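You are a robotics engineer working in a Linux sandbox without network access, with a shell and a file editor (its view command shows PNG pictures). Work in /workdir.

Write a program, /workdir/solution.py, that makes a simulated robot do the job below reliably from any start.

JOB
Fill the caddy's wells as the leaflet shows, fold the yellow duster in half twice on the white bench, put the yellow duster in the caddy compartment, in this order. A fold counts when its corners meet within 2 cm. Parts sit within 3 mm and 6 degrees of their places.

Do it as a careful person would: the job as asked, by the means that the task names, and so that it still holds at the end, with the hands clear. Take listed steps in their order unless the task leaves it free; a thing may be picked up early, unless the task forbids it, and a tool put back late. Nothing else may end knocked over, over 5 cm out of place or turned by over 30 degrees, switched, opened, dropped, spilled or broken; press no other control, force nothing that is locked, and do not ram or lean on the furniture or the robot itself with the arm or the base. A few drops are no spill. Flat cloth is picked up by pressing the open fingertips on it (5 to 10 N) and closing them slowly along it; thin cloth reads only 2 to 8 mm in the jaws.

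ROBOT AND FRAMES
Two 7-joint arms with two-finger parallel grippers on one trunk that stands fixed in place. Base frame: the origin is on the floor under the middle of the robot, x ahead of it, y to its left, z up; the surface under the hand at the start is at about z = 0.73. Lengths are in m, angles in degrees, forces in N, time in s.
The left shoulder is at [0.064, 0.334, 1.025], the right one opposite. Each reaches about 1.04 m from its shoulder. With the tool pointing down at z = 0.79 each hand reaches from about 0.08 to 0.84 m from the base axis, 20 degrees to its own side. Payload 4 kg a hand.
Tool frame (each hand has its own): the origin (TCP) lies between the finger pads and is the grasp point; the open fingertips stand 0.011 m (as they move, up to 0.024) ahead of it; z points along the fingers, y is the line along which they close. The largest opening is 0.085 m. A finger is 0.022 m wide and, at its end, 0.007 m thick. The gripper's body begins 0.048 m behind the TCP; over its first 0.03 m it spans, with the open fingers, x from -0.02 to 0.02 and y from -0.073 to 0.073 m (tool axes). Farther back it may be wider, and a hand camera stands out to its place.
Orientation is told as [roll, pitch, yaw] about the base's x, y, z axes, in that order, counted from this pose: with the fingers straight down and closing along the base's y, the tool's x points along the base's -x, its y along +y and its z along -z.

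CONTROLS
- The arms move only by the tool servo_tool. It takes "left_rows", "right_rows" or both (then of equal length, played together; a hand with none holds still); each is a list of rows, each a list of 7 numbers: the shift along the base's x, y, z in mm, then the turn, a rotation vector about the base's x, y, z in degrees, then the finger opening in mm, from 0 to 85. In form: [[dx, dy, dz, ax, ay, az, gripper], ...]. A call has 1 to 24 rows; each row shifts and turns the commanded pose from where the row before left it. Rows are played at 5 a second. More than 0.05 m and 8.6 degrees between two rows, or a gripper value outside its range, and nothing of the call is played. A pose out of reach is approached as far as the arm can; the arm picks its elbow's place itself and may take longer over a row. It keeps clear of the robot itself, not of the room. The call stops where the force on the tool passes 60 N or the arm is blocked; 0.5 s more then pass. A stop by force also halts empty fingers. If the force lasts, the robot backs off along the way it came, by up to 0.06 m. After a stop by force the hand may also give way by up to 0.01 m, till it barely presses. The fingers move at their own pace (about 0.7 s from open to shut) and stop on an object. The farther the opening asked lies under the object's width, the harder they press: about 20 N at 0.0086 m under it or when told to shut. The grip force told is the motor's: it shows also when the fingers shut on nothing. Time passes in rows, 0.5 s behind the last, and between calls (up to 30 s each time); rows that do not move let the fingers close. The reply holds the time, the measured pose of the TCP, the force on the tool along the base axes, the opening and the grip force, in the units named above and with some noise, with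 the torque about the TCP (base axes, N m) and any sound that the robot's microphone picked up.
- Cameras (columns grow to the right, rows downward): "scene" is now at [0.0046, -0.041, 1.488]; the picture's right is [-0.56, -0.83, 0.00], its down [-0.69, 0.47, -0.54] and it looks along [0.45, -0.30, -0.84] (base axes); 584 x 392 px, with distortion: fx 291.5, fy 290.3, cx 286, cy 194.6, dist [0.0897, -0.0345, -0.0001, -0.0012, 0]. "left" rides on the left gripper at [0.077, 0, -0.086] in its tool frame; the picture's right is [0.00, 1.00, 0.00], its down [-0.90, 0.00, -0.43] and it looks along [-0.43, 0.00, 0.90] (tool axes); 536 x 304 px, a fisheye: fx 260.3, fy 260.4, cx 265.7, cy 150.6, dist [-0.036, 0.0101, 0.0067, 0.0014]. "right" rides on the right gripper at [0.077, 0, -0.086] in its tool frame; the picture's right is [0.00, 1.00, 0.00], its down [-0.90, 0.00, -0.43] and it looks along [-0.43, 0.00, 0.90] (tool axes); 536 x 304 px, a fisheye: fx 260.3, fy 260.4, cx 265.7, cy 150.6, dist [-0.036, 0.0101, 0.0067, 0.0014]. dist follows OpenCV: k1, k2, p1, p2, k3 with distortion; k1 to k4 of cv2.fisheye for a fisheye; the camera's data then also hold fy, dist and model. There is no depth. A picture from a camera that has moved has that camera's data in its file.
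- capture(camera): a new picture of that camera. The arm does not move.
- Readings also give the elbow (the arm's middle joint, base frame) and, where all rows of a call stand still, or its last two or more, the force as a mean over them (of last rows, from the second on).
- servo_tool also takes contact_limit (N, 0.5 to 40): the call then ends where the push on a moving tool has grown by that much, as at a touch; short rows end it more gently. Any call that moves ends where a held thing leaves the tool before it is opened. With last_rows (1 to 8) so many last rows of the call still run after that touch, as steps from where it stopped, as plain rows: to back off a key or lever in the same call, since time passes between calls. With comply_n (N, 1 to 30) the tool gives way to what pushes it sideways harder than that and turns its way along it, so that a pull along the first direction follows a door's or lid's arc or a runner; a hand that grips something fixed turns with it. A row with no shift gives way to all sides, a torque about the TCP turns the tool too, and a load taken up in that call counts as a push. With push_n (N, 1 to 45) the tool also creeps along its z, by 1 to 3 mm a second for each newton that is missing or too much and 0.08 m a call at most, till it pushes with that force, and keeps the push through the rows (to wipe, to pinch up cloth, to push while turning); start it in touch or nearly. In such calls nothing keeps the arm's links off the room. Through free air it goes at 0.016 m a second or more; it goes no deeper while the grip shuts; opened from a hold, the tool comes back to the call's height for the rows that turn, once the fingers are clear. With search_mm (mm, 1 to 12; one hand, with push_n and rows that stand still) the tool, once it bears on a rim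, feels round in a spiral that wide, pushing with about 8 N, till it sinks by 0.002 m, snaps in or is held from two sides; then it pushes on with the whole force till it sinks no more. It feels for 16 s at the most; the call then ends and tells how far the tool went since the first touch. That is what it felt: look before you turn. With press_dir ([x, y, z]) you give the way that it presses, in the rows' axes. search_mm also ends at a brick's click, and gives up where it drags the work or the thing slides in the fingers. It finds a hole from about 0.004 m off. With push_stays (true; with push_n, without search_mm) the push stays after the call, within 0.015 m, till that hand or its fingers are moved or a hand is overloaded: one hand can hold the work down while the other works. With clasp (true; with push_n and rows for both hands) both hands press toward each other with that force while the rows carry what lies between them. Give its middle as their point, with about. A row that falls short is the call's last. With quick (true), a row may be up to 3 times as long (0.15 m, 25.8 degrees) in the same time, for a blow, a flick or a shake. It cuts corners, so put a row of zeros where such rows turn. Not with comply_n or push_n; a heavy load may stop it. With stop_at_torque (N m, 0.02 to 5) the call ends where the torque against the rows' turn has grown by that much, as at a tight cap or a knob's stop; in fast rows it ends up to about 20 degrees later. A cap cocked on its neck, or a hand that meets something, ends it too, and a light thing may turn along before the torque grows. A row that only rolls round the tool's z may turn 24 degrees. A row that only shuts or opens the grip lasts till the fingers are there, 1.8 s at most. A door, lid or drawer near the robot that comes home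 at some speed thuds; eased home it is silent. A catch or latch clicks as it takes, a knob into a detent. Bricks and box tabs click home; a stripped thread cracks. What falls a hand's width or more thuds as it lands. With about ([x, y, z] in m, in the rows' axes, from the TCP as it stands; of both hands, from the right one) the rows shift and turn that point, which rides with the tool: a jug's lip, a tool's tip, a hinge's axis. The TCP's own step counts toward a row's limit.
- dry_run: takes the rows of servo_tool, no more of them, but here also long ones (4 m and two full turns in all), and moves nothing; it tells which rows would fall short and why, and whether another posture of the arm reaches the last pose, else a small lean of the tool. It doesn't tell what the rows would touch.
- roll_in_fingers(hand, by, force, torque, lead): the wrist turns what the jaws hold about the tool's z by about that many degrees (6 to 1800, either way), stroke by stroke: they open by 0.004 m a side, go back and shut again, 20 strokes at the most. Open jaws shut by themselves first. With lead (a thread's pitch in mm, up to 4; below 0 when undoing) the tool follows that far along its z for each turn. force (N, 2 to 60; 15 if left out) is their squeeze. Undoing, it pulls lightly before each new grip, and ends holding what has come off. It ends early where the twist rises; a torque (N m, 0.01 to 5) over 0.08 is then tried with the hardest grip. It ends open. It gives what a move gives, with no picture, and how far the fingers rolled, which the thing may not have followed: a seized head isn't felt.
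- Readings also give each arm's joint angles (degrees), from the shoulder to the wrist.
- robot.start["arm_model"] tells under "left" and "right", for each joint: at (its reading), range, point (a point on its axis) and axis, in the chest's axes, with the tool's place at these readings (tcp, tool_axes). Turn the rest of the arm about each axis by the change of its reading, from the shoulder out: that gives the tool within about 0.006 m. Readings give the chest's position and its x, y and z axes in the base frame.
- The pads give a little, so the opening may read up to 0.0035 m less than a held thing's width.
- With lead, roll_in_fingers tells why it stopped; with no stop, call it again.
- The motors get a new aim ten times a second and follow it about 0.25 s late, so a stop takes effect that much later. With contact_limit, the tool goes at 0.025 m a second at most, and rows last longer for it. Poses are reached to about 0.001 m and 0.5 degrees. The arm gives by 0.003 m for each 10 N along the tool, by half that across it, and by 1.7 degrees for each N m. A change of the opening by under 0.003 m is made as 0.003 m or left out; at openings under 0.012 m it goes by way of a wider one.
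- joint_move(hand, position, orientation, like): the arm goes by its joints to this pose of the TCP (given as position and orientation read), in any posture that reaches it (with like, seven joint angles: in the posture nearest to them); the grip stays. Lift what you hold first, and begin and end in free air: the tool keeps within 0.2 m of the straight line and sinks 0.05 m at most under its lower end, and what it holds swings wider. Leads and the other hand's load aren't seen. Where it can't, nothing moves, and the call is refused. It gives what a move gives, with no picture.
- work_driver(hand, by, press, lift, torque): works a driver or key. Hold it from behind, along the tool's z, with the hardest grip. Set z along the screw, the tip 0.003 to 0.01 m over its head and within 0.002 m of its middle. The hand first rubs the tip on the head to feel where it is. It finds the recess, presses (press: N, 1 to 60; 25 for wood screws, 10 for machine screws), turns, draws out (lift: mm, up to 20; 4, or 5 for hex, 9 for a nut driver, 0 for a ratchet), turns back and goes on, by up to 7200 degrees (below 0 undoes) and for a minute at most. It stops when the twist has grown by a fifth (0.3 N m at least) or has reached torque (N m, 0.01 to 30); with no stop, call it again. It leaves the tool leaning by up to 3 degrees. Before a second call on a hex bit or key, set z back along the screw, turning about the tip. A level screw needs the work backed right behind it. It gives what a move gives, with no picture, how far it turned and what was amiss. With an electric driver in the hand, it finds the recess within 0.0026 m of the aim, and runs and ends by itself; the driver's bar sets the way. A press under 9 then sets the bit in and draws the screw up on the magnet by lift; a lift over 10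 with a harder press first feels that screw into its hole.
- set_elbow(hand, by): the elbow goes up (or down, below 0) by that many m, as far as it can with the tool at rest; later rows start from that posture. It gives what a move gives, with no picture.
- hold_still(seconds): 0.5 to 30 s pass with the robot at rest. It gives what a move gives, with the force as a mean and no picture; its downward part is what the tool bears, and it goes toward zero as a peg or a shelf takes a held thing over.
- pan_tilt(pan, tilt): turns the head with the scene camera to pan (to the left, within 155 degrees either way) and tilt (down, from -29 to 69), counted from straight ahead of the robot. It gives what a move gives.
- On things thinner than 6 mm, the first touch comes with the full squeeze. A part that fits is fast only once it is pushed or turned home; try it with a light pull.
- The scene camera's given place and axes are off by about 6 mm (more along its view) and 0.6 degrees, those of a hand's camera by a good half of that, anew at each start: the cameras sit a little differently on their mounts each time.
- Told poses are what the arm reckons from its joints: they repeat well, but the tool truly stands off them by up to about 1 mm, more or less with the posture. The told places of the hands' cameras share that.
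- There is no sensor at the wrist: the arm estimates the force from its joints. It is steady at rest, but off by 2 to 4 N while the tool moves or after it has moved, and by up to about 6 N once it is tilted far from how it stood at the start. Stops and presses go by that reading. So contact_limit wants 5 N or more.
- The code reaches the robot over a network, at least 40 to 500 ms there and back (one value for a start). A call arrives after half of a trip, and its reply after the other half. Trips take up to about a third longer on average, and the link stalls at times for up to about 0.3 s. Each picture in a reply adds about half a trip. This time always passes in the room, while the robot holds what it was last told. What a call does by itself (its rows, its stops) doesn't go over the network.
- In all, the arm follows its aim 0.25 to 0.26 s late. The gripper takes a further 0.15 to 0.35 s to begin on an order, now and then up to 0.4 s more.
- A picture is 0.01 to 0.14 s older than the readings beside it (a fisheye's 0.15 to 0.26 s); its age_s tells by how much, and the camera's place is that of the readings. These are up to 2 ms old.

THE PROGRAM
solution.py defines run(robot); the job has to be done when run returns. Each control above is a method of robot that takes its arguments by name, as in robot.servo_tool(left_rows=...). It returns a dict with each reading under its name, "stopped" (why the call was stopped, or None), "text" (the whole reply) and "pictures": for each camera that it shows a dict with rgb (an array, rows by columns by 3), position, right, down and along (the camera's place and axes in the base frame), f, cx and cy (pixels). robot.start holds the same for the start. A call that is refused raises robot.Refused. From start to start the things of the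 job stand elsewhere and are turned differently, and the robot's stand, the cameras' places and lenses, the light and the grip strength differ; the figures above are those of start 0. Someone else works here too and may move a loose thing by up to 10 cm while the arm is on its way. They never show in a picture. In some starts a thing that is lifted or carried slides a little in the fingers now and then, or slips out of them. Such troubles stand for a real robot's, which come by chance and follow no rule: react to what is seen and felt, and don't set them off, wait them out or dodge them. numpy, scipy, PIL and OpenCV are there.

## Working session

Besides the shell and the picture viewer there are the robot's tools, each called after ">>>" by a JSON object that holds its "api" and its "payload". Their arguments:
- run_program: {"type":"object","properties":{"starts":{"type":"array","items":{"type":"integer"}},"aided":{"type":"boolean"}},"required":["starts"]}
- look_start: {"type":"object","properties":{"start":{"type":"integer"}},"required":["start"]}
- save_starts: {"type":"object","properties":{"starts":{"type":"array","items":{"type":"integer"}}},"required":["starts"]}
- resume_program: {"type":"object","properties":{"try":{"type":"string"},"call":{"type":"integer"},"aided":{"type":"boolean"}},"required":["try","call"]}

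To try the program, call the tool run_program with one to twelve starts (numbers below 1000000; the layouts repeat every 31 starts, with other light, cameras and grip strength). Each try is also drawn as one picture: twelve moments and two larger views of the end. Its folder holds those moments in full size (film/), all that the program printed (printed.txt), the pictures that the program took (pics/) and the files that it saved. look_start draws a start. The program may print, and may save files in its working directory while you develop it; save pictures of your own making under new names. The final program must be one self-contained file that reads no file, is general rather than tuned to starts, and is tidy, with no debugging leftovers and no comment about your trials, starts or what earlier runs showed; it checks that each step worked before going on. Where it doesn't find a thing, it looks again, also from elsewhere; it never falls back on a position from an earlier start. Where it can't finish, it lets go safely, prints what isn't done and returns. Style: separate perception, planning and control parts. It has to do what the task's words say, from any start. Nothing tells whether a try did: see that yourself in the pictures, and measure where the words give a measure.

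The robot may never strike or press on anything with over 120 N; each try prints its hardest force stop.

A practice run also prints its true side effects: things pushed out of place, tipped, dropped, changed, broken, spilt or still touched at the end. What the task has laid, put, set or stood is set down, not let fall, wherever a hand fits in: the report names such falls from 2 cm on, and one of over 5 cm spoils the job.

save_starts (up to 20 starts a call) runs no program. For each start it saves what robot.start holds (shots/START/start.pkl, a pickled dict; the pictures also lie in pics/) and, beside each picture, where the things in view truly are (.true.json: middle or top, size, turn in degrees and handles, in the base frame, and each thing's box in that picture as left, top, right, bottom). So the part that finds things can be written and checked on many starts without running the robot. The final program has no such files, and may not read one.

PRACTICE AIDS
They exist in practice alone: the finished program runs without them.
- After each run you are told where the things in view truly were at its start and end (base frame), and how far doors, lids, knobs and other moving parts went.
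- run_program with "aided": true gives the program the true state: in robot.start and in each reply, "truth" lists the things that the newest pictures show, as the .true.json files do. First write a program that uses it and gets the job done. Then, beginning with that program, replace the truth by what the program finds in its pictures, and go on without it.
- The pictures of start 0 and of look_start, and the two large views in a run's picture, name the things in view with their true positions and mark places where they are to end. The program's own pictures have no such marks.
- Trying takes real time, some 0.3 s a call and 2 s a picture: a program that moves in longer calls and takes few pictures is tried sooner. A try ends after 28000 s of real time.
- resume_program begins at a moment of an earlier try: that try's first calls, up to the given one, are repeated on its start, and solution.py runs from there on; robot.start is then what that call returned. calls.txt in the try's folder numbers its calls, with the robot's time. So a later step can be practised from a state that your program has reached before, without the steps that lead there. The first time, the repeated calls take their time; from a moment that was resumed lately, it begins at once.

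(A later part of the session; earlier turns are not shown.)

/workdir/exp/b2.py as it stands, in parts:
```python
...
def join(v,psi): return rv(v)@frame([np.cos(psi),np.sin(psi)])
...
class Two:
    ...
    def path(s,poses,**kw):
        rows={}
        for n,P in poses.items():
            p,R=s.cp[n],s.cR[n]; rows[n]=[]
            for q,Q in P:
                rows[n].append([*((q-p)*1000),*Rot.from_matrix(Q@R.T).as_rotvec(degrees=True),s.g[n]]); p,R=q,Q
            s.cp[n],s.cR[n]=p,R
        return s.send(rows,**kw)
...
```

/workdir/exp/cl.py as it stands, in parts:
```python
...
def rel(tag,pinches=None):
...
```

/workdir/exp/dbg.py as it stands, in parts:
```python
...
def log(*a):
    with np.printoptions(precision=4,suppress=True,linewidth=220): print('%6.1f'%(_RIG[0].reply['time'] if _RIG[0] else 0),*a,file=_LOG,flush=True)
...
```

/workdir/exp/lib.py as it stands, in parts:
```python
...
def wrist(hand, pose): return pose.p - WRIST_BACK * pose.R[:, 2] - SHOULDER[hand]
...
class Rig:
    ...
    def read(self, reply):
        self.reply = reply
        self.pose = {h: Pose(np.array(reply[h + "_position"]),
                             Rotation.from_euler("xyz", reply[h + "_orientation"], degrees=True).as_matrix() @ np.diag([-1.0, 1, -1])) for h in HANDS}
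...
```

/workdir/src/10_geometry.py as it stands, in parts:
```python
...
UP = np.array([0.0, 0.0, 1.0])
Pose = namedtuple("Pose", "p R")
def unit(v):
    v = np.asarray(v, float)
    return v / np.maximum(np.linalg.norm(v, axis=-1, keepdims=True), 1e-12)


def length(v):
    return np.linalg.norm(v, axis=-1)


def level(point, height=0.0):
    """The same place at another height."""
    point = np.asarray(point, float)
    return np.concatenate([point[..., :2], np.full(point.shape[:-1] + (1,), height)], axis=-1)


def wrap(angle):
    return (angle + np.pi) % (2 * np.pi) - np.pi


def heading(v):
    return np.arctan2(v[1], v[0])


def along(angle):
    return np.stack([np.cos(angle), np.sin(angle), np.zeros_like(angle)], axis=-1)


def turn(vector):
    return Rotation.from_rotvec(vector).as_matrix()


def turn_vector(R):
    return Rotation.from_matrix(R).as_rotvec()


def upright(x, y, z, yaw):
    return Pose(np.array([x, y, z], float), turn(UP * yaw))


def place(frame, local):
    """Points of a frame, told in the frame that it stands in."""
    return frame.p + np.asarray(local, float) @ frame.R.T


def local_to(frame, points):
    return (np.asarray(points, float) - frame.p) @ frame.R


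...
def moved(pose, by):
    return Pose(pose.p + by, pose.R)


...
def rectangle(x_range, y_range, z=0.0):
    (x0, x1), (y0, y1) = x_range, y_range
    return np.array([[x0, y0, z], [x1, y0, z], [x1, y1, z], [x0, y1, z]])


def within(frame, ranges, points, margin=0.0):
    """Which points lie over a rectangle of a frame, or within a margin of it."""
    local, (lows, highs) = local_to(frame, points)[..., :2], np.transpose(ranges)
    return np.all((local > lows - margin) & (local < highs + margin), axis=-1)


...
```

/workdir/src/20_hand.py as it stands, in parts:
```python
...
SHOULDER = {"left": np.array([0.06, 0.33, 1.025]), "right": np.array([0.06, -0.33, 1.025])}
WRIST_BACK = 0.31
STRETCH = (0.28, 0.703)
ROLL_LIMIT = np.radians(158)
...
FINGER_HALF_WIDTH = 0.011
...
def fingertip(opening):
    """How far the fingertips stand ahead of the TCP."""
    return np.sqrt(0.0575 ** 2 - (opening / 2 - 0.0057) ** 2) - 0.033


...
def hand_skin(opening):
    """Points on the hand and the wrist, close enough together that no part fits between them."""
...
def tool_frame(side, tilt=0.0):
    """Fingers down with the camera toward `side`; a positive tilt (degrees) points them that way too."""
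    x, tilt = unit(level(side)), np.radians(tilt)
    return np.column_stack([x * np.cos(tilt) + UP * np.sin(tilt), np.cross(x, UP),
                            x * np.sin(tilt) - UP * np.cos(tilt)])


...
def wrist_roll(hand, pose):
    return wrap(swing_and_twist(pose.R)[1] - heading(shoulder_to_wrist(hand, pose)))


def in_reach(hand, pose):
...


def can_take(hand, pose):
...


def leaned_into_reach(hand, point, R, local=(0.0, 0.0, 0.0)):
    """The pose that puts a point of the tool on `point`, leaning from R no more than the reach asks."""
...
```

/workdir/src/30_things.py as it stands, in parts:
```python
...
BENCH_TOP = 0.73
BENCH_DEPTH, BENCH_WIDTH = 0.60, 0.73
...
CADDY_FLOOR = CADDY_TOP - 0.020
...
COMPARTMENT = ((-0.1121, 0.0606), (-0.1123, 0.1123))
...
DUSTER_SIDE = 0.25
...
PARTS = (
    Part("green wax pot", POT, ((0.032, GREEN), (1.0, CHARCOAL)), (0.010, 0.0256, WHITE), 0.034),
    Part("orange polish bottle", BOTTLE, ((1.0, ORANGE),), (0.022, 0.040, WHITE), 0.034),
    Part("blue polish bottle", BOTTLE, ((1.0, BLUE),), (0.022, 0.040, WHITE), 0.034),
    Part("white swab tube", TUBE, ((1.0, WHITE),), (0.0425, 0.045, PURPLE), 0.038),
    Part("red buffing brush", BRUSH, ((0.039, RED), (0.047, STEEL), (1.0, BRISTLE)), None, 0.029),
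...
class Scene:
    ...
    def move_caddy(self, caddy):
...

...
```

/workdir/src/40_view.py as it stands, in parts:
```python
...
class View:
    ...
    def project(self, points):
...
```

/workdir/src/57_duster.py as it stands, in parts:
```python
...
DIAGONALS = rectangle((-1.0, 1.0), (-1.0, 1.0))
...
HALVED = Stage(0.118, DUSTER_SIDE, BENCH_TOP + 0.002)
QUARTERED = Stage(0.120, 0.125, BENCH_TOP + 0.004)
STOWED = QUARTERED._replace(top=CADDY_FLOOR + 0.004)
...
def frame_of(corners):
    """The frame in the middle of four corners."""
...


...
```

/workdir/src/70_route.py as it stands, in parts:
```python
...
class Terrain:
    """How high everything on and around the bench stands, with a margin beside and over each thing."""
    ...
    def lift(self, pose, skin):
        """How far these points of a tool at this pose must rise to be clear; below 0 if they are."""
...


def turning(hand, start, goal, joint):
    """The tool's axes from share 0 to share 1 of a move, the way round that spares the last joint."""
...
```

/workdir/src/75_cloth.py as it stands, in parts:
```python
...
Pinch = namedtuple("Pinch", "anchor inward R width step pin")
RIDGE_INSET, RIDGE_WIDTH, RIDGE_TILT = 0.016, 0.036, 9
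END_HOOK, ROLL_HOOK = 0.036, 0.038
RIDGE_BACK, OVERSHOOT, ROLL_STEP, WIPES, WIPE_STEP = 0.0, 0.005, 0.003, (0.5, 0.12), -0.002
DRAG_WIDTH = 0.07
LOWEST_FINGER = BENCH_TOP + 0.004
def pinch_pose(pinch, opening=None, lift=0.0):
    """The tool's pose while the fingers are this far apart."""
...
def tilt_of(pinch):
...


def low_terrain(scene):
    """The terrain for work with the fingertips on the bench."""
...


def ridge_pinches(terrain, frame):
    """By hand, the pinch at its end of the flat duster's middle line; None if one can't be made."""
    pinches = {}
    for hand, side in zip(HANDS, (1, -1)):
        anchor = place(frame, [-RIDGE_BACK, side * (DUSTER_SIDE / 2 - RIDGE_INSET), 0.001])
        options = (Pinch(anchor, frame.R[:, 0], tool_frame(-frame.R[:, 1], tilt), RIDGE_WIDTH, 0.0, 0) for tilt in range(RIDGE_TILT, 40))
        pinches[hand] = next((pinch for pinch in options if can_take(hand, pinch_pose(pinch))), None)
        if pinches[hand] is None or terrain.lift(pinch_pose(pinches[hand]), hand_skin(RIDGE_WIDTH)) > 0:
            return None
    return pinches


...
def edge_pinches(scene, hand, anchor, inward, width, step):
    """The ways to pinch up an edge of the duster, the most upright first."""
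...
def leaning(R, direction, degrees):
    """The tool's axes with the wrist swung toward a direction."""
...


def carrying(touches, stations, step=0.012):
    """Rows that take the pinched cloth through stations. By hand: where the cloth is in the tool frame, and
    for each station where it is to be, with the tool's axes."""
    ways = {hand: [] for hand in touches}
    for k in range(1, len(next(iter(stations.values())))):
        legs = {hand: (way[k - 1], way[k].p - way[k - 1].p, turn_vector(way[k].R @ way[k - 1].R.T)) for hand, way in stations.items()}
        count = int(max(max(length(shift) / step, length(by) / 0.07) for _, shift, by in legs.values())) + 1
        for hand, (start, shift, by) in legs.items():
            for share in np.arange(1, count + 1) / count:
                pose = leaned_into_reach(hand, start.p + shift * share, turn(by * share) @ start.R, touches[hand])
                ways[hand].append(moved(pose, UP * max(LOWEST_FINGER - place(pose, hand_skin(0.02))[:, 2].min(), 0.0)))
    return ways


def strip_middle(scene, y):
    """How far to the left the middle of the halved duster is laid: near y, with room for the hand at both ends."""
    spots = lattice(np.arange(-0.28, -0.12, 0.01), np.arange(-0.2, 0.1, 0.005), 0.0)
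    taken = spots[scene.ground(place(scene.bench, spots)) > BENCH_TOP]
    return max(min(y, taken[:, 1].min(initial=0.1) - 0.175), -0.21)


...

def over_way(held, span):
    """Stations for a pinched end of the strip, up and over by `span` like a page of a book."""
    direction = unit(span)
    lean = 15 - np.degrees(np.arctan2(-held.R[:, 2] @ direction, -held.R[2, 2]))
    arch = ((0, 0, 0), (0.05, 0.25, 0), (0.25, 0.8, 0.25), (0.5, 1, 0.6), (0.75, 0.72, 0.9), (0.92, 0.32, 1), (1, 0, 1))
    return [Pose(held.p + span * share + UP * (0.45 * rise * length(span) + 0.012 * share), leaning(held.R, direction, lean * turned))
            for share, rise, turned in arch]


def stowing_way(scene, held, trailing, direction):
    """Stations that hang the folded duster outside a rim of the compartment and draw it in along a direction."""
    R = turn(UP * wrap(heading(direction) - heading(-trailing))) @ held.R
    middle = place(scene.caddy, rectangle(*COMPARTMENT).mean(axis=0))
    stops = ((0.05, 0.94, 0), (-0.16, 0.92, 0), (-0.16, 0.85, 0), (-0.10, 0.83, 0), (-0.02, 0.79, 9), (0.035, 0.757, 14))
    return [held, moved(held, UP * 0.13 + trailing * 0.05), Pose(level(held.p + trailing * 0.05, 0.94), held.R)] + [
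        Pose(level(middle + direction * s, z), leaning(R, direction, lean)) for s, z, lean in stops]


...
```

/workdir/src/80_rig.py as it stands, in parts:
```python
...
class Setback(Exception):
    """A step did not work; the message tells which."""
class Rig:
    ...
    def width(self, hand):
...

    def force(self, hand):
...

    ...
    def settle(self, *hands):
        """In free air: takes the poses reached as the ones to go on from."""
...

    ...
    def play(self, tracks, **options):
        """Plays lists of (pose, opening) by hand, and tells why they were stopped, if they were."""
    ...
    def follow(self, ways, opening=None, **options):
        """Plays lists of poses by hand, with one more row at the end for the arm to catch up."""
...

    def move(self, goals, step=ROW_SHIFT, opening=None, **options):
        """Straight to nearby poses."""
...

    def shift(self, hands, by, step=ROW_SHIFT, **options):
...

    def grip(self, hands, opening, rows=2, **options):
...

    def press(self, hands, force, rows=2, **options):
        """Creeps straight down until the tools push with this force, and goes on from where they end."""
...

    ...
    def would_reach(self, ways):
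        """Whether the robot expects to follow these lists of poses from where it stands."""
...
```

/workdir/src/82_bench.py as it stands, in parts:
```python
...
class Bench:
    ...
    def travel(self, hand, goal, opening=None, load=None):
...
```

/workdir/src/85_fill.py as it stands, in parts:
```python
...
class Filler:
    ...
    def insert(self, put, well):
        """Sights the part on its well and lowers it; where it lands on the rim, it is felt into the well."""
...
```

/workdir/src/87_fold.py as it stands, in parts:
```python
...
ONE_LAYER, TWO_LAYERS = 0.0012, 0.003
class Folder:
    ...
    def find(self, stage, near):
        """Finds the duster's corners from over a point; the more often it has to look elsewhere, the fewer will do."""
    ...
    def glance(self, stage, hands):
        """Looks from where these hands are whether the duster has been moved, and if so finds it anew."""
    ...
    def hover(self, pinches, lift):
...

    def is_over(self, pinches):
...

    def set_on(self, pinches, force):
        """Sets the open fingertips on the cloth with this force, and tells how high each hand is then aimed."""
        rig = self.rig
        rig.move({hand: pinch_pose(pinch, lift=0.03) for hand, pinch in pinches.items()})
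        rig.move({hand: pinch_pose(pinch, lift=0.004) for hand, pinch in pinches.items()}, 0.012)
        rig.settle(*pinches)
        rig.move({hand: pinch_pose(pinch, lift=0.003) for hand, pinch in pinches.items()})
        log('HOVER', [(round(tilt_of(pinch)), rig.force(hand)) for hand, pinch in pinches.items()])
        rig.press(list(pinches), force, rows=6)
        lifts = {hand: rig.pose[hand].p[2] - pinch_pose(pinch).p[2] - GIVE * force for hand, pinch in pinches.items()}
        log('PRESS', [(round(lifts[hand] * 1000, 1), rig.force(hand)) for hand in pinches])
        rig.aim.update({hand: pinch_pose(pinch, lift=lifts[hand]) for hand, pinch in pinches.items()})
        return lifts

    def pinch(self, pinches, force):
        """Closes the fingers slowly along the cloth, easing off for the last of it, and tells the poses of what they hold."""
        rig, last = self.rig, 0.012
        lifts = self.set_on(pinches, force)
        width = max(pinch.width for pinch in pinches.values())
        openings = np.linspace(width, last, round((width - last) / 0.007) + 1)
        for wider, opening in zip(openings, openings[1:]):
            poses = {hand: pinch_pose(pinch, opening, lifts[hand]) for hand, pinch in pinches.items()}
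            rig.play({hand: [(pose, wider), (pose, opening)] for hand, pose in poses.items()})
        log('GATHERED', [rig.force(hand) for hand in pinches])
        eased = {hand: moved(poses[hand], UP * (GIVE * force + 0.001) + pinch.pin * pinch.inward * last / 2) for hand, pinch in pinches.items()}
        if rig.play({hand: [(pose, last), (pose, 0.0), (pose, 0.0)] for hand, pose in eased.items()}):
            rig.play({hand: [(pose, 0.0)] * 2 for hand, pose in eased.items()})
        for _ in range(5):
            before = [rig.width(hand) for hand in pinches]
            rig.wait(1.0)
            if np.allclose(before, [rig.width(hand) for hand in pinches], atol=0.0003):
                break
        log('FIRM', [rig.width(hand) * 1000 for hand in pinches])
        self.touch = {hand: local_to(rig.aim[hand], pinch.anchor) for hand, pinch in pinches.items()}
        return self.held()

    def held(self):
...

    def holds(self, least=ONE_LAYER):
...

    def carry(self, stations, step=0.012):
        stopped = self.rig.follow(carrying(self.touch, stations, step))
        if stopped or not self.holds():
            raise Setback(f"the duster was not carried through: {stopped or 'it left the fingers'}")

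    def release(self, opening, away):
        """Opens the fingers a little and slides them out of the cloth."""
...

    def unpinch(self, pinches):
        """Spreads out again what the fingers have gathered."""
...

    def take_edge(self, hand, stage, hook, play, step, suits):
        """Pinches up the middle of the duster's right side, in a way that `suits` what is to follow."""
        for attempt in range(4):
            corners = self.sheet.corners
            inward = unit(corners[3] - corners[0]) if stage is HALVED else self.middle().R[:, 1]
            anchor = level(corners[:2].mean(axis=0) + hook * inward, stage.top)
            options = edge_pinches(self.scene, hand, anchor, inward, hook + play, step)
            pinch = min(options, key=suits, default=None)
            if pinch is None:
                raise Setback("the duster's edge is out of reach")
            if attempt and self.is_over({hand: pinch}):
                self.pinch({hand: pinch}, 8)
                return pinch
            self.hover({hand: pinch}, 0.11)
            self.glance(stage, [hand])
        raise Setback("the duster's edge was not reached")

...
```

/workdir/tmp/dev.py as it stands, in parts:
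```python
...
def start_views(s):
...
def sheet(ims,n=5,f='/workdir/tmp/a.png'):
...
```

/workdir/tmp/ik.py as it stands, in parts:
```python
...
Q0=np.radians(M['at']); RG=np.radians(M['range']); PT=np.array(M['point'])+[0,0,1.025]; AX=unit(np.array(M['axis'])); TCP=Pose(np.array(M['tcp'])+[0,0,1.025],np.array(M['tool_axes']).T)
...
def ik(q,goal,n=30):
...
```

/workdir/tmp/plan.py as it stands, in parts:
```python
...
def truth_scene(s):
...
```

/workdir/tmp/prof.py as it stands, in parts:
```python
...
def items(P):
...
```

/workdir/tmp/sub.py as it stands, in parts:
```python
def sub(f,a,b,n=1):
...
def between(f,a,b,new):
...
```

```bash
cd /workdir && cp -r src tmp/src_029 && cat tmp/sub.py && PYTHONPATH=tmp python3 - <<'P'
from sub import *
s=open('src/75_cloth.py').read()
s=s[:s.index('def stowing_way')]+'''def edge_push(scene, hand, frame):
    """The open fingertips side by side behind the folded duster, to push it toward the robot; or None."""
    terrain, anchor = low_terrain(scene), place(frame, [-0.0 + QUARTERED.depth / 2 + 0.024, 0.0, 0.0])
    options = (Pinch(anchor, frame.R[:, 1], tool_frame(side * frame.R[:, 0], tilt), DRAG_WIDTH, 0.0, 0)
               for tilt in sorted(range(-35, 36), key=abs) for side in (1, -1))
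    return next((pinch for pinch in options if all(
        can_take(hand, pose) and terrain.lift(pose, hand_skin(DRAG_WIDTH)) < 0
        for pose in (pinch_pose(pinch), moved(pinch_pose(pinch), -0.1 * frame.R[:, 0])))), None)


def by_faces(point, forward, dip, askew):
    """A station for jaws that hold the duster's near side by its faces: it leaves them toward `forward`, dipping by
    so many degrees, and the fingers point `askew` degrees to the left of that."""
    fingers = turn(UP * np.radians(askew)) @ forward
    return Pose(point, turn(np.cross(UP, forward) * np.radians(dip)) @ np.column_stack([np.cross(fingers, UP), -UP, fingers]))


def overhang_grip(scene, corners, askew):
    """The station for the jaws on the part of the folded duster that stands out over the bench's near edge."""
    frame = frame_of(corners)
    y = local_to(scene.bench, place(frame, [-0.03, GRIP_ASIDE, 0.0]))[1]
    x = -BENCH_DEPTH / 2 - 0.005 - FINGER_HALF_WIDTH * np.sin(np.radians(askew))
    return by_faces(place(scene.bench, [x, y, 0.003]), frame.R[:, 0], GRIP_DIP, askew)


def lifting_way(point, forward, askew):
    """Stations that raise the duster by its near side till it hangs."""
    stops = ((0.0, 0.0, GRIP_DIP), (0.0, 0.025, 27), (0.012, 0.06, 50), (0.04, 0.095, 75), (0.07, 0.13, 90))
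    return [by_faces(point + x * forward + z * UP, forward, dip, askew) for x, z, dip in stops]


def stowing_ways(scene, hand, touch, point, forward, askew):
    """Ways to hang the duster into the compartment and lay it down there, the gentlest first."""
    terrain, middle = low_terrain(scene), place(scene.caddy, rectangle(*COMPARTMENT).mean(axis=0))
    options = []
    for quarter, last_dip, twist in itertools.product(range(4), (38, 48, 60, 75), (-1, 0, 1)):
        onward = along(heading(scene.caddy.R[:, 0]) + quarter * np.pi / 2)
        by = wrap(heading(onward) - heading(forward)) + 2 * np.pi * twist
        room = 0.02 * (quarter % 2)
        stops = ((0.06 + room, 0.19, 1.0), (0.06 + room, 0.105, 1.0), (0.035 + room, 0.088, 0.65), (-0.005 + room / 2, 0.055, 0.25),
                 (-0.024, 0.025, 0.05), (-0.03, 0.008, 0.0))
        start, end = level(point, CADDY_FLOOR + 0.19), level(middle + stops[0][0] * onward, CADDY_FLOOR + 0.19)
        way = [by_faces(point, forward, 90, askew)]
        way += [by_faces(start + (end - start) * share, turn(UP * by * share) @ forward, 90, askew) for share in np.arange(4) / 4]
        way += [by_faces(level(middle + s * onward, CADDY_FLOOR + z), onward, last_dip + (90 - last_dip) * steep, askew) for s, z, steep in stops]
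        if abs(by) < 4:
            options.append((last_dip + 4 * abs(by) - 400 * room, way))
    for _, way in sorted(options, key=lambda option: option[0]):
        if is_free(terrain, hand, carrying({hand: touch}, {hand: way}, 0.025)[hand]) and in_reach(hand, moved(way[-1], -way[-1].R @ touch)):
            yield way


def is_free(terrain, hand, way):
    """Whether the hand can pass through these poses without meeting something or overturning its wrist."""
    rolls = [wrist_roll(hand, pose) for pose in way]
    return (max(map(abs, rolls)) < ROLL_LIMIT and abs(np.diff(rolls)).max() < 1
            and all(terrain.lift(pose, hand_skin(0.02)) <= 0 for pose in way[::-2]))
'''
s=s.replace("-0.0 + QUART","QUART")
s=s.replace("END_HOOK, ROLL_HOOK = 0.036, 0.038","END_HOOK = 0.036")
s=s.replace("RIDGE_BACK, OVERSHOOT, ROLL_STEP, WIPES, WIPE_STEP = 0.0, 0.005, 0.003, (0.5, 0.12), -0.002","OVERSHOOT, END_STEP, SYNC, WIPES, WIPE_STEP = 0.003, 0.0012, True, (0.2,), -0.002\nOVERHANG, GRIP_ASIDE, GRIP_DIP = 0.036, 0.012, 16")
s=s.replace("[-RIDGE_BACK, side","[0.0, side")
s=s.replace('''ways[hand].append(moved(pose, UP * max(LOWEST_FINGER - place(pose, hand_skin(0.02))[:, 2].min(), 0.0)))''','''ways[hand].append(moved(pose, UP * max(floor - place(pose, hand_skin(0.02))[:, 2].min(), 0.0)))''')
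s=s.replace("def carrying(touches, stations, step=0.012):","def carrying(touches, stations, step=0.012, floor=LOWEST_FINGER):")
s=s.replace("carrying({hand: touch}, {hand: way}, 0.025)","carrying({hand: touch}, {hand: way}, 0.025, CADDY_FLOOR + 0.002)")
open('src/75_cloth.py','w').write(s)
P
cat > tmp/t6.py <<'E'
from ik import *
touch=np.array([0,0,fingertip(0.0)])
for s in (map(int,sys.argv[1:]) if sys.argv[1:] else range(31)):
    sc=truth_scene(s); sc.filled=list(PARTS); sc.move_caddy(sc.caddy); B=sc.bench; t0=time.time()
    y=strip_middle(sc,-0.125)+0.0625; o=[]
    fr=Pose(place(B,[-0.204,y,0]),B.R); p=edge_push(sc,'right',fr); o.append('push '+('NONE' if p is None else '%d%s'%(tilt_of(p),'F' if p.R[:,0]@B.R[:,0]>0 else 'B')))
    corners=place(B,DIAGONALS*[.06,.0625,0]+[-0.276,y,0])
    for askew in (25,35):
        g=overhang_grip(sc,corners,askew); up=lifting_way(g.p,B.R[:,0],askew); way=next(stowing_ways(sc,'right',touch,up[-1].p,B.R[:,0],askew),None)
        if way is None: o.append('NONE'); continue
        rows=carrying({'right':touch},{'right':up[::-1]},0.02,0)['right']; top=rows[0]
        q=Q0.copy(); ax,_=turning('right',TCP,top,Q0[6])
        for t in np.linspace(0,1,15): q,e=ik(q,Pose(TCP.p+(top.p-TCP.p)*t,ax(t)))
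        dev=np.degrees(length(turn_vector(rows[-1].R@g.R.T))); worst=(999,0); E=0
        allr=rows+rows[::-1]+carrying({'right':touch},{'right':way},0.02,CADDY_FLOOR+.002)['right']
        for k,P in enumerate(allr):
            q,e=ik(q,P); mg=np.degrees(np.minimum(q-RG[:,0],RG[:,1]-q)); worst=min(worst,(round(mg.min()),int(mg.argmin()+1),k*100//len(allr))); E=max(E,e)
        fw=level(way[-3].p-way[-1].p); n=way[-1].R[:,1]
        o.append('%d: dev %d mg %s e%.0f dir %d dip %d h%d'%(askew,dev,worst,E*1000,np.degrees(wrap(heading(fw)-heading(B.R[:,0]))),np.degrees(np.arccos(abs(n[2]))),(place(allr[-1],touch)[2]-CADDY_FLOOR)*1000))
    print(s,round(y,2),' | '.join(o),round(time.time()-t0,1))
E
python3 tmp/t6.py 0 1 9 12 2 3 5 6 10 19 24 28
```

```text
def sub(f,a,b,n=1):
    f='/workdir/src/'+f if '/' not in f else f
    s=open(f).read(); assert a in s,(f,a[:70]); open(f,'w').write(s.replace(a,b) if n==0 else s.replace(a,b,n))
def between(f,a,b,new):
    f='/workdir/src/'+f if '/' not in f else f
    s=open(f).read(); i=s.index(a); j=len(s) if b is None else s.index(b,i); open(f,'w').write(s[:i]+new+s[j:])
0 -0.06 push -9F | NONE | NONE 0.5
1 -0.14 push 0F | 25: dev 0 mg (14, 4, 8) e0 dir 88 dip 48 h16 | 35: dev 0 mg (23, 4, 8) e0 dir 88 dip 48 h18 0.3
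9 -0.06 push -12F | NONE | NONE 0.5
12 -0.06 push -9F | NONE | NONE 0.5
2 -0.06 push 0F | 25: dev 0 mg (23, 4, 98) e0 dir 0 dip 59 h14 | 35: dev 0 mg (26, 6, 58) e0 dir 0 dip 75 h12 0.4
3 -0.06 push 0F | 25: dev 0 mg (22, 2, 25) e0 dir 0 dip 59 h14 | 35: dev 0 mg (15, 6, 58) e0 dir 0 dip 75 h12 0.6
5 -0.15 push 0F | 25: dev 0 mg (16, 6, 55) e0 dir 7 dip 48 h16 | 35: dev 0 mg (9, 6, 55) e0 dir 7 dip 48 h18 0.3
6 -0.06 push 0F | 25: dev 0 mg (17, 6, 60) e0 dir 176 dip 75 h10 | 35: dev 0 mg (4, 6, 58) e0 dir 176 dip 75 h12 0.5
10 -0.08 push 0F | NONE | NONE 0.6
19 -0.15 push 0F | 25: dev 0 mg (4, 6, 58) e0 dir -167 dip 74 h10 | 35: dev 0 mg (0, 6, 65) e0 dir -167 dip 74 h12 0.6
24 -0.06 push 0F | NONE | NONE 0.4
28 -0.06 push 0F | NONE | NONE 0.5
```

```bash
cd /workdir && sed -n 1,75p src/40_view.py | grep -nE "def |class " ; python3 - <<'P'
import sys; sys.path.insert(0,'tmp')
from plan import *
V=start_views(0)['scene']; V2=start_views(2)['scene']
def bp(v,px,z):
    from scipy.optimize import least_squares
    return least_squares(lambda p:v.project(np.array([[p[0],p[1],z]]))[0]-px,[0.1,-0.2]).x.round(3)
print('plate A',[bp(V,p,0.74) for p in ((409,265),(457,311))],'plate B',[bp(V2,p,0.74) for p in ((147,260),(100,358),(520,309))])
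B=truth_scene(2).bench
print('green',[local_to(B,np.r_[bp(V2,p,z),z]).round(3) for z in (0.73,0.76) for p in ((461,199),(412,165),(583,120))])
P
```

```text
8:class View:
11:    def __init__(self, picture, tool=None, opening=0.0, mount=(0.0,) * 6):
27:    def _valid_pixels(self, rgb):
35:    def _hull(self, points):
38:    def _white(self, rgb):
40:        def brightest(pixels):
49:    def mounted(self, mount):
55:    def without(self, bodies):
63:    def project(self, points):
plate A [array([ 0.045, -0.455]), array([-0.093, -0.463])] plate B [array([0.161, 0.477]), array([-0.089,  0.474]), array([ 0.194, -0.625])]
green [array([-0.501, -0.359,  0.   ]), array([-0.294, -0.351,  0.   ]), array([-0.581, -1.174,  0.   ]), array([-0.501, -0.328,  0.03 ]), array([-0.302, -0.32 ,  0.03 ]), array([-0.577, -1.11 ,  0.03 ])]
```

```bash
cd /workdir && PYTHONPATH=tmp python3 - <<'P'
from sub import *
between('75_cloth.py','def by_faces','def is_free','''def by_faces(point, forward, dip, side):
    """A station for jaws that hold the duster's near side by its faces. It leaves them toward `forward`, dipping by
    so many degrees; the camera is to the left (`side` 1) or the right (-1)."""
    return Pose(point, leaning(tool_frame(side * np.cross(UP, forward)), -forward, 90 - dip))


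def fits_at_edge(scene, pose):
    """Whether the open hand, low in front of the bench, is clear of the robot's plate and the table beside the bench."""
    points = place(pose, hand_skin(FACES_WIDTH))
    low = points[points[:, 2] < BENCH_TOP + 0.025]
    return local_to(scene.bench, low)[:, 1].min() > 0.01 - BENCH_WIDTH / 2 and not within(upright(0, 0, 0, 0), ROBOT_PLATE, low, 0.015).any()


def lifting_ways(scene, frame):
    """Ways to take the folded duster where it stands out over the bench's near edge, and to raise it till it hangs."""
    y = local_to(scene.bench, place(frame, [-0.03, GRIP_ASIDE, 0.0]))[1]
    point = place(scene.bench, [-BENCH_DEPTH / 2 - 0.006, y, 0.003])
    for dip, askew, side in itertools.product((GRIP_DIP, GRIP_DIP + 10), (0, 12), (-1, 1)):
        forward = turn(UP * np.radians(askew)) @ frame.R[:, 0]
        stops = ((0.0, 0.0, dip), (0.0, 0.025, dip + 8), (0.012, 0.06, 52), (0.04, 0.095, 75), (0.07, 0.13, 90))
        way = [by_faces(point + x * forward + z * UP, forward, angle, side) for x, z, angle in stops]
        if fits_at_edge(scene, moved(way[0], -way[0].R @ FACES_TOUCH)):
            yield way, frame.R[:, 0] @ way[-1].R


def stowing_ways(scene, hand, start, front):
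    """Ways to hang the duster into the compartment and lay it down there, each with its cost, the gentlest first.
    `front` tells in the tool frame which way its upper face is turned."""
    terrain, middle = Terrain(scene, 0.006, 0.001), place(scene.caddy, rectangle(*COMPARTMENT).mean(axis=0))
    high, options = CADDY_FLOOR + 0.19, []
    for quarter, dip, twist in itertools.product(range(4), (36, 46, 58, 72), (-1, 0, 1)):
        forward = along(heading(scene.caddy.R[:, 0]) + quarter * np.pi / 2)
        by = wrap(heading(forward) - heading(start.R @ front)) + 2 * np.pi * twist
        room = 0.02 * (quarter % 2)
        stops = ((0.06 + room, 0.105, 1.0), (0.035 + room, 0.088, 0.65), (room / 2 - 0.005, 0.055, 0.25), (-0.024, 0.025, 0.05), (-0.03, 0.011, 0.0))
        ends = level(start.p, high), level(middle + stops[0][0] * forward, high)
        way = [start] + [Pose(ends[0] + (ends[1] - ends[0]) * share, turn(UP * by * share) @ start.R) for share in np.linspace(0, 1, 5)]
        way += [Pose(level(middle + s * forward, CADDY_FLOOR + z), leaning(way[5].R, -forward, (90 - dip) * (1 - steep))) for s, z, steep in stops]
        if abs(by) < 4:
            options.append((dip + 4 * abs(by) - 400 * room, way))
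    for cost, way in sorted(options, key=lambda option: option[0]):
        poses = carrying({hand: FACES_TOUCH}, {hand: way}, 0.025, 0.0)[hand]
        if length(turn_vector(poses[-1].R @ way[-1].R.T)) < 0.15 and is_free(terrain, hand, poses):
            yield cost, way


''')
sub('75_cloth.py','hand_skin(0.02)) <= 0 for pose in way[::-2]','hand_skin(0.008)) <= 0 for pose in way[::-2]')
sub('75_cloth.py','OVERHANG, GRIP_ASIDE, GRIP_DIP = 0.036, 0.012, 16','OVERHANG, GRIP_ASIDE, GRIP_DIP = 0.036, -0.012, 18\nFACES_WIDTH, FACES_TOUCH = 0.05, UP * fingertip(0.0)')
sub('20_hand.py','WRIST_BACK = 0.31','ROBOT_PLATE = ((-0.1, 0.17), (-0.465, 0.465))\nWRIST_BACK = 0.31')
sub('75_cloth.py','''    return max(min(y, taken[:, 1].min(initial=0.1) - 0.175), -0.21)''','''    plate = local_to(scene.bench, rectangle(*ROBOT_PLATE, BENCH_TOP))
    past_plate = plate[plate[:, 0] > -BENCH_DEPTH / 2 - 0.1, 1].min(initial=0.0) - 0.015
    return max(min(y, taken[:, 1].min(initial=0.1) - 0.175, past_plate), -0.21)''')
s=open('src/87_fold.py').read()
s=s[:s.index('    def take_edge')]+'''    def take_end(self, hand):
        """Pinches up the middle of the strip's left end, in a way that leaves it free to be laid on the other end."""
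        terrain = low_terrain(self.scene)

        def is_good(pinch):
            touch = {hand: local_to(pinch_pose(pinch, 0.0), pinch.anchor)}
            return is_free(terrain, hand, carrying(touch, {hand: over_way(Pose(pinch.anchor, pinch.R), corners)})[hand])

        for attempt in range(4):
            corners = self.sheet.corners
            inward = unit(corners[0] - corners[3])
            anchor = level(corners[2:].mean(axis=0) + END_HOOK * inward, HALVED.top)
            pinch = next(filter(is_good, edge_pinches(self.scene, hand, anchor, inward, END_HOOK + 0.012, END_STEP)), None)
            if pinch is None:
                raise Setback("the duster's end is out of reach")
            if attempt and self.is_over({hand: pinch}):
                self.pinch({hand: pinch}, 8)
                return pinch
            self.hover({hand: pinch}, 0.11)
            self.glance(HALVED, [hand])
        raise Setback("the duster's end was not reached")

    def fold_again(self):
        hand = "right"
        for attempt in range(3):
            pinch = self.take_end(hand)
            rel('pinched2')
            if self.holds(TWO_LAYERS):
                break
            log('ONE LAYER')
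            self.unpinch({hand: pinch})
            self.find(HALVED, self.middle().p)
            rel('unpinched2')
        else:
            raise Setback("only one layer was pinched")
        way = over_way(self.held()[hand], self.sheet.corners)
        self.carry({hand: way[:5]})
        self.carry({hand: way[4:]}, 0.008)
        self.release(0.02, pinch.inward * 0.03 + UP * 0.012)
        self.find(QUARTERED, self.middle().p + pinch.inward * DUSTER_SIDE / 4)
        rel('fold2')
        self.smooth(hand, pinch)
        self.find(QUARTERED, self.middle().p)
        rel('stroked')

    def smooth(self, hand, like):
        """Lays flat the end that the pinch has left standing: one finger holds the layers down, the other wipes outward."""
        rig, corners, inward = self.rig, self.sheet.corners, self.middle().R[:, 1]
        for share in WIPES:
            anchor = level(corners[0] + share * (corners[1] - corners[0]) + 0.048 * inward, QUARTERED.top)
            wipe = min(edge_pinches(self.scene, hand, anchor, inward, 0.056, WIPE_STEP), key=lambda pinch: length(pinch.R - like.R).sum(), default=None)
            if wipe is None:
                continue
            self.hover({hand: wipe._replace(width=0.012)}, 0.035)
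            lift = self.set_on({hand: wipe._replace(width=0.012)}, 6)[hand]
            openings = np.linspace(0.012, wipe.width, 12)
            rig.play({hand: [(pinch_pose(wipe, opening, lift), wider) for opening, wider in zip(openings, [*openings[1:], wipe.width])]})
            log('WIPED', rig.force(hand), rig.width(hand))
            rig.shift([hand], UP * 0.03, 0.01)
            rel('wiped')

    def push_to_edge(self, hand):
        """Pushes the folded duster by its far side till its near side stands out over the bench's edge."""
        rig, scene = self.rig, self.scene
        for attempt in range(5):
            frame, (near, far) = self.middle(), np.sort(local_to(scene.bench, self.sheet.corners)[:, 0]).reshape(2, 2)
            short = near.mean() + BENCH_DEPTH / 2 + OVERHANG
            if short < 0.004:
                return
            push = edge_push(scene, hand, Pose(frame.p, scene.bench.R))
            if push is None:
                raise Setback("the folded duster is out of reach")
            if attempt and self.is_over({hand: push}):
                rig.move({hand: pinch_pose(push, lift=0.03)})
                rig.move({hand: pinch_pose(push, lift=0.005)}, 0.012)
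                rig.settle(hand)
                rig.move({hand: pinch_pose(push, lift=0.0015)})
                gap = local_to(scene.bench, push.anchor)[0] - FINGER_HALF_WIDTH - far.mean()
                rig.shift([hand], -self.ahead * (gap + short), 0.007)
                log('PUSHED', round(gap * 1000), round(short * 1000), rig.force(hand))
                rig.shift([hand], self.ahead * 0.008 + UP * 0.04, 0.02)
                self.find(QUARTERED, frame.p - self.ahead * short)
                rel('pushed')
            else:
                self.hover({hand: push}, 0.11)
                self.glance(QUARTERED, [hand])
        raise Setback("the folded duster could not be pushed to the bench's edge")

    def stow(self):
        rig, scene, hand = self.rig, self.scene, "right"
        self.push_to_edge(hand)
        touch = {hand: FACES_TOUCH}
        plans = [(onward[0] + 6 * rank, up, front) for rank, (up, front) in enumerate(lifting_ways(scene, self.middle()))
                 if (onward := next(stowing_ways(scene, hand, up[-1], front), None))]
        for _, up, front in sorted(plans, key=lambda plan: plan[0]):
            down = [moved(station, -self.ahead * 0.055) for station in (moved(up[-1], UP * 0.02), up[2], up[0])] + [up[0]]
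            self.bench.travel(hand, leaned_into_reach(hand, down[0].p, down[0].R, FACES_TOUCH), FACES_WIDTH)
            if rig.would_reach(carrying(touch, {hand: down + up}, floor=0.0)):
                break
        else:
            raise Setback("there is no way to take the folded duster")
        log('FACES', up[0].R[:, 2] @ scene.bench.R, up[0].R[:, 0] @ scene.bench.R)
        stopped = rig.follow(carrying(touch, {hand: down[:3]}, 0.03, 0.0))
        rig.settle(hand)
        log('LOW', stopped, np.round(rig.reply['right_joint angles']), rig.force(hand))
        rel('low')
        stopped = stopped or rig.follow(carrying(touch, {hand: down[2:]}, 0.01, 0.0))
        if stopped:
            raise Setback(f"the hand did not get to the bench's edge: {stopped}")
        rel('in')
        for opening in (0.03, 0.014, 0.0, 0.0):
            rig.grip([hand], opening, 1)
        self.touch = touch
        log('CLAMP', rig.width(hand) * 1000, rig.force(hand))
        rel('clamped')
        self.carry({hand: up}, floor=0.0)
        log('LIFTED', rig.width(hand) * 1000)
        rel('hang3')
        for cost, way in stowing_ways(scene, hand, up[-1], front):
            if rig.would_reach(carrying(touch, {hand: way}, floor=0.0)):
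                break
        else:
            raise Setback("there is no way to lay the duster in the compartment")
        forward = unit(level(way[-1].R[:, 2]))
        log('STOW', round(cost), forward @ scene.bench.R, np.degrees(np.arcsin(-way[-1].R[2, 2])))
        self.carry({hand: way[:6]}, 0.02, 0.0)
        rel('over')
        self.carry({hand: way[5:]}, 0.008, 0.0)
        rel('laid')
        rig.move({hand: moved(rig.aim[hand], UP * 0.004)}, opening=0.016)
        self.release(0.016, -forward * 0.04 + UP * 0.012)
        self.find(STOWED, place(scene.caddy, rectangle(*COMPARTMENT).mean(axis=0)))
        rel('end')
'''
s=s.replace('''    def carry(self, stations, step=0.012):
        stopped = self.rig.follow(carrying(self.touch, stations, step))''','''    def carry(self, stations, step=0.012, floor=LOWEST_FINGER):
        stopped = self.rig.follow(carrying(self.touch, stations, step, floor))''')
s=s.replace('''        for wider, opening in zip(openings, openings[1:]):
            poses''','''        if SYNC and all(pinch.pin for pinch in pinches.values()):
            for _ in range(4):
                now = min(max(rig.width(hand) for hand in pinches), width)
                openings = np.linspace(now, last, max(int((now - last) / 0.0033), 1) + 1)[1:]
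                if not rig.play({hand: [(pinch_pose(pinch, opening, lifts[hand]), opening) for opening in openings] for hand, pinch in pinches.items()}):
                    break
            openings, poses = [], dict(rig.aim)
        for wider, opening in zip(openings, openings[1:]):
            poses''')
s=s.replace("log('PRESS', [(round(lifts[hand] * 1000, 1), rig.force(hand)) for hand in pinches])","log('PRESS', [(round(lifts[hand] * 1000, 1), rig.force(hand)[2], round(np.array(rig.reply[hand + '_torque']) @ np.cross(pinch.inward, UP) - T0[hand], 2), round(1000 * turn_vector(rig.pose[hand].R @ pinch_pose(pinch).R.T) @ np.cross(pinch.inward, UP) * (pinch.width + 0.007), 2)) for hand, pinch in pinches.items()])")
s=s.replace("        rig.press(list(pinches), force, rows=6)","        T0 = {hand: np.array(rig.reply[hand + '_torque']) @ np.cross(pinch.inward, UP) for hand, pinch in pinches.items()}\n        rig.press(list(pinches), force, rows=6)")
open('src/87_fold.py','w').write(s)
between('75_cloth.py','def over_way','    lean = 15','''def over_way(held, corners):
    """Stations for the pinched left end of the strip, up and over like a page of a book."""
    direction = unit(corners[0] - corners[3])
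    span = corners[0] - corners[3] - (2 * END_HOOK - OVERSHOOT) * direction
''')
P
cat > tmp/t6.py <<'E'
from ik import *
T={'right':FACES_TOUCH}
for s in (map(int,sys.argv[1:]) if sys.argv[1:] else range(31)):
    sc=truth_scene(s); sc.filled=list(PARTS); sc.move_caddy(sc.caddy); B=sc.bench; t0=time.time()
    ys=strip_middle(sc,-0.125); y=ys-0.0625; o=[]
    c=place(B,DIAGONALS*[.06,.125,0]+[-0.204,ys,0]); inw=unit(c[0]-c[3]); P=edge_pinches(sc,'right',level(c[2:].mean(0)+END_HOOK*inw,HALVED.top),inw,.048,.001)
    ter=low_terrain(sc)
    for p in P:
        w=carrying({'right':local_to(pinch_pose(p,0.),p.anchor)},{'right':over_way(Pose(p.anchor,p.R),c)})['right']; o.append('%d%s%s l%d'%(tilt_of(p),'F' if p.R[:,0]@B.R[:,0]>0 else 'B','' if is_free(ter,'right',w) else 'x',np.degrees(np.arcsin(w[-1].R[:,2]@B.R[:,1]))))
    fr=Pose(place(B,[-0.204,y,0]),B.R); p=edge_push(sc,'right',fr); o.append('push '+('NONE' if p is None else '%d%s'%(tilt_of(p),'F' if p.R[:,0]@B.R[:,0]>0 else 'B')))
    plans=[(on[0]+6*r,r,up,on[1]) for r,(up,fr) in enumerate(lifting_ways(sc,Pose(place(B,[-.276,y,0]),B.R))) if (on:=next(stowing_ways(sc,'right',up[-1],fr),None))]
    for cost,r,up,way in sorted(plans,key=lambda p:p[0])[:1]:
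        down=[moved(x,-B.R[:,0]*.055) for x in (moved(up[-1],UP*.02),up[2],up[0])]+[up[0]]
        rows=carrying(T,{'right':down+up},0.02,0)['right']; top=rows[0]
        q=Q0.copy(); ax,_=turning('right',TCP,top,Q0[6])
        for t in np.linspace(0,1,15): q,e=ik(q,Pose(TCP.p+(top.p-TCP.p)*t,ax(t)))
        worst=(999,0); E=0; allr=rows+carrying(T,{'right':way},0.02,0)['right']
        for k,P in enumerate(allr):
            q,e=ik(q,P); mg=np.degrees(np.minimum(q-RG[:,0],RG[:,1]-q)); worst=min(worst,(round(mg.min()),int(mg.argmin()+1),k*100//len(allr))); E=max(E,e)
        z=up[0].R[:,2]@B.R; zz=way[-1].R[:,2]@B.R
        o.append('n%d r%d dip%d yaw%d %s mg %s e%.0f dir %d dip %d'%(len(plans),r,np.degrees(-np.arcsin(z[2])),np.degrees(heading(z)),'L' if up[0].R[:,0]@B.R[:,1]>0 else 'R',worst,E*1000,np.degrees(heading(zz)),np.degrees(-np.arcsin(zz[2]))))
    print(s,round(ys,2),' | '.join(o),round(time.time()-t0,1))
E
python3 tmp/t6.py
```

```text
0 -0.12 -9F l14 | push 0F | n6 r2 dip18 yaw12 L mg (0, 7, 1) e13 dir -90 dip 46 0.9
1 -0.2 -4F l14 | 4B l14 | push 0F | n2 r0 dip18 yaw0 L mg (0, 7, 2) e0 dir -91 dip 46 0.7
2 -0.12 0F l14 | -18B l14 | push 0F | n8 r0 dip18 yaw0 R mg (7, 4, 97) e0 dir 0 dip 46 0.8
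3 -0.12 0F l10 | push -12B | n8 r1 dip18 yaw0 L mg (25, 6, 51) e0 dir -90 dip 46 0.9
4 -0.12 0F l14 | -18B l14 | push 0F | n8 r0 dip18 yaw0 R mg (6, 4, 98) e0 dir -2 dip 46 0.8
5 -0.21 0F l6 | 0B l6 | push -11B | n4 r0 dip18 yaw0 L mg (0, 7, 21) e0 dir 6 dip 46 0.4
6 -0.12 0F l14 | -18B l14 | push 0F | n8 r1 dip18 yaw0 L mg (6, 4, 98) e0 dir -4 dip 46 0.8
7 -0.12 0F l14 | 0B l14 | push 0F | n8 r0 dip18 yaw0 R mg (7, 4, 97) e0 dir 0 dip 46 0.7
8 -0.16 0F l14 | -4B l14 | push 0F | n6 r0 dip18 yaw0 R mg (7, 4, 97) e0 dir 1 dip 46 0.6
9 -0.15 -10F l14 | push 0F | n3 r2 dip28 yaw12 R mg (6, 4, 3) e0 dir 90 dip 58 0.5
10 -0.14 0F l13 | push -5B | n8 r0 dip18 yaw0 R mg (22, 2, 20) e0 dir 91 dip 46 0.7
11 -0.13 0F l14 | 0B l14 | push 0F | n8 r0 dip18 yaw0 R mg (7, 4, 97) e0 dir -2 dip 46 0.8
12 -0.12 -9F l14 | push 0F | n6 r2 dip18 yaw12 L mg (0, 7, 1) e13 dir -86 dip 46 0.9
13 -0.13 0F l13 | 0B l13 | push 0F | n8 r1 dip18 yaw0 L mg (0, 7, 20) e0 dir -82 dip 46 0.8
14 -0.12 0F l14 | 0B l14 | push 0F | n8 r1 dip18 yaw0 L mg (0, 7, 20) e0 dir -90 dip 46 0.8
15 -0.15 -10F l14 | push 0F | n3 r2 dip28 yaw12 R mg (6, 4, 3) e0 dir 90 dip 58 0.5
16 -0.12 0F l10 | -6B l12 | push -8B | n8 r1 dip18 yaw0 L mg (16, 2, 20) e0 dir -94 dip 46 0.8
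17 -0.14 -8F l14 | push 0F | n8 r1 dip18 yaw0 L mg (0, 1, 18) e37 dir -87 dip 46 1.0
18 -0.12 0F l14 | -18B l14 | push 0F | n8 r0 dip18 yaw0 R mg (7, 4, 96) e0 dir -1 dip 46 0.7
19 -0.21 0F l6 | 0B l6 | push -11B | n4 r0 dip18 yaw0 L mg (0, 7, 21) e0 dir -78 dip 46 0.4
20 -0.12 0F l14 | 0B l14 | push 0F | n8 r1 dip18 yaw0 L mg (0, 7, 20) e0 dir -88 dip 46 0.8
21 -0.12 0F l14 | -18B l14 | push 0F | n8 r0 dip18 yaw0 R mg (7, 4, 97) e0 dir 0 dip 46 0.7
22 -0.14 0F l14 | -12B l14 | push 0F | n8 r0 dip18 yaw0 R mg (7, 4, 97) e0 dir 0 dip 46 0.7
23 -0.12 0F l14 | -18B l14 | push 0F | n8 r0 dip18 yaw0 R mg (7, 4, 97) e0 dir 0 dip 46 0.8
24 -0.12 0F l14 | -18B l14 | push 0F | n8 r1 dip18 yaw0 L mg (11, 4, 98) e0 dir -4 dip 46 0.8
25 -0.12 -9F l14 | push 0F | n6 r2 dip18 yaw12 L mg (0, 7, 1) e13 dir -90 dip 46 0.8
26 -0.12 0F l10 | -6B l12 | push -8B | n8 r1 dip18 yaw0 L mg (16, 2, 20) e0 dir -90 dip 46 0.8
27 -0.15 -10F l14 | push 0F | n3 r2 dip28 yaw12 R mg (6, 4, 3) e0 dir 90 dip 58 0.5
28 -0.12 0F l14 | push 0F | n8 r1 dip18 yaw0 L mg (15, 4, 98) e0 dir 0 dip 46 0.8
29 -0.13 0F l14 | -16B l14 | push 0F | n8 r0 dip18 yaw0 R mg (7, 4, 97) e0 dir 0 dip 46 0.7
30 -0.15 -10F l14 | push 0F | n3 r2 dip28 yaw12 R mg (6, 4, 3) e0 dir 90 dip 58 0.5
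```

```bash
cd /workdir && PYTHONPATH=tmp python3 - <<'P'
from sub import *
sub('75_cloth.py','''        if abs(by) < 4:
            options.append((dip + 4 * abs(by) - 400 * room, way))''','''        if abs(by) < 5:
            options.append((dip + 2 * abs(by) - 400 * room, way))''')
sub('75_cloth.py','for dip, askew, side in itertools.product((GRIP_DIP, GRIP_DIP + 10), (0, 12), (-1, 1)):','for side, dip, askew in itertools.product((-1, 1), (GRIP_DIP, GRIP_DIP + 10), (0, 12)):')
sub('75_cloth.py','0.036, -0.012, 18','0.036, 0.0, 18')
sub('75_cloth.py','(36, 46, 58, 72)','(36, 42, 50, 60, 72)')
sub('75_cloth.py','initial=0.0) - 0.015','initial=0.0) - 0.04')
sub('87_fold.py','onward[0] + 6 * rank','onward[0] + 12 * rank')
sub('/workdir/tmp/t6.py','on[0]+6*r','on[0]+12*r')
P
python3 tmp/t6.py 0 1 2 3 5 6 9 10 13 17 19 24 28
```

```text
0 -0.13 -9F l14 | push 0F | n6 r0 dip18 yaw0 R mg (6, 4, 3) e0 dir 90 dip 72 1.6
1 -0.2 -4F l14 | 4B l14 | push 0F | n2 r0 dip18 yaw0 L mg (0, 7, 2) e0 dir -91 dip 50 1.2
2 -0.12 0F l14 | -18B l14 | push 0F | n8 r0 dip18 yaw0 R mg (7, 4, 96) e0 dir 0 dip 41 1.3
3 -0.12 0F l10 | push -12B | n8 r0 dip18 yaw0 R mg (22, 2, 21) e0 dir 0 dip 50 1.6
5 -0.21 0F l6 | 0B l6 | push -11B | n4 r0 dip18 yaw0 L mg (1, 7, 21) e0 dir 6 dip 50 0.7
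6 -0.12 0F l14 | -18B l14 | push 0F | n8 r0 dip18 yaw0 R mg (15, 6, 98) e0 dir 176 dip 60 1.5
9 -0.18 -9F l14 | push 0F | n4 r0 dip18 yaw0 R mg (6, 4, 3) e0 dir 90 dip 72 1.1
10 -0.14 0F l13 | push -5B | n8 r0 dip18 yaw0 R mg (22, 2, 20) e0 dir 91 dip 50 1.7
13 -0.13 0F l13 | 0B l13 | push 0F | n8 r0 dip18 yaw0 R mg (8, 4, 96) e0 dir 7 dip 50 1.6
17 -0.14 -8F l14 | push 0F | n6 r0 dip18 yaw0 R mg (6, 4, 5) e0 dir 93 dip 72 1.8
19 -0.21 0F l6 | 0B l6 | push -11B | n4 r0 dip18 yaw0 L mg (1, 7, 21) e0 dir -78 dip 50 0.9
24 -0.12 0F l14 | -18B l14 | push 0F | n8 r1 dip18 yaw12 R mg (23, 4, 98) e0 dir -4 dip 60 2.0
28 -0.12 0F l14 | push 0F | n8 r0 dip18 yaw0 R mg (15, 4, 14) e0 dir 0 dip 72 2.3
```

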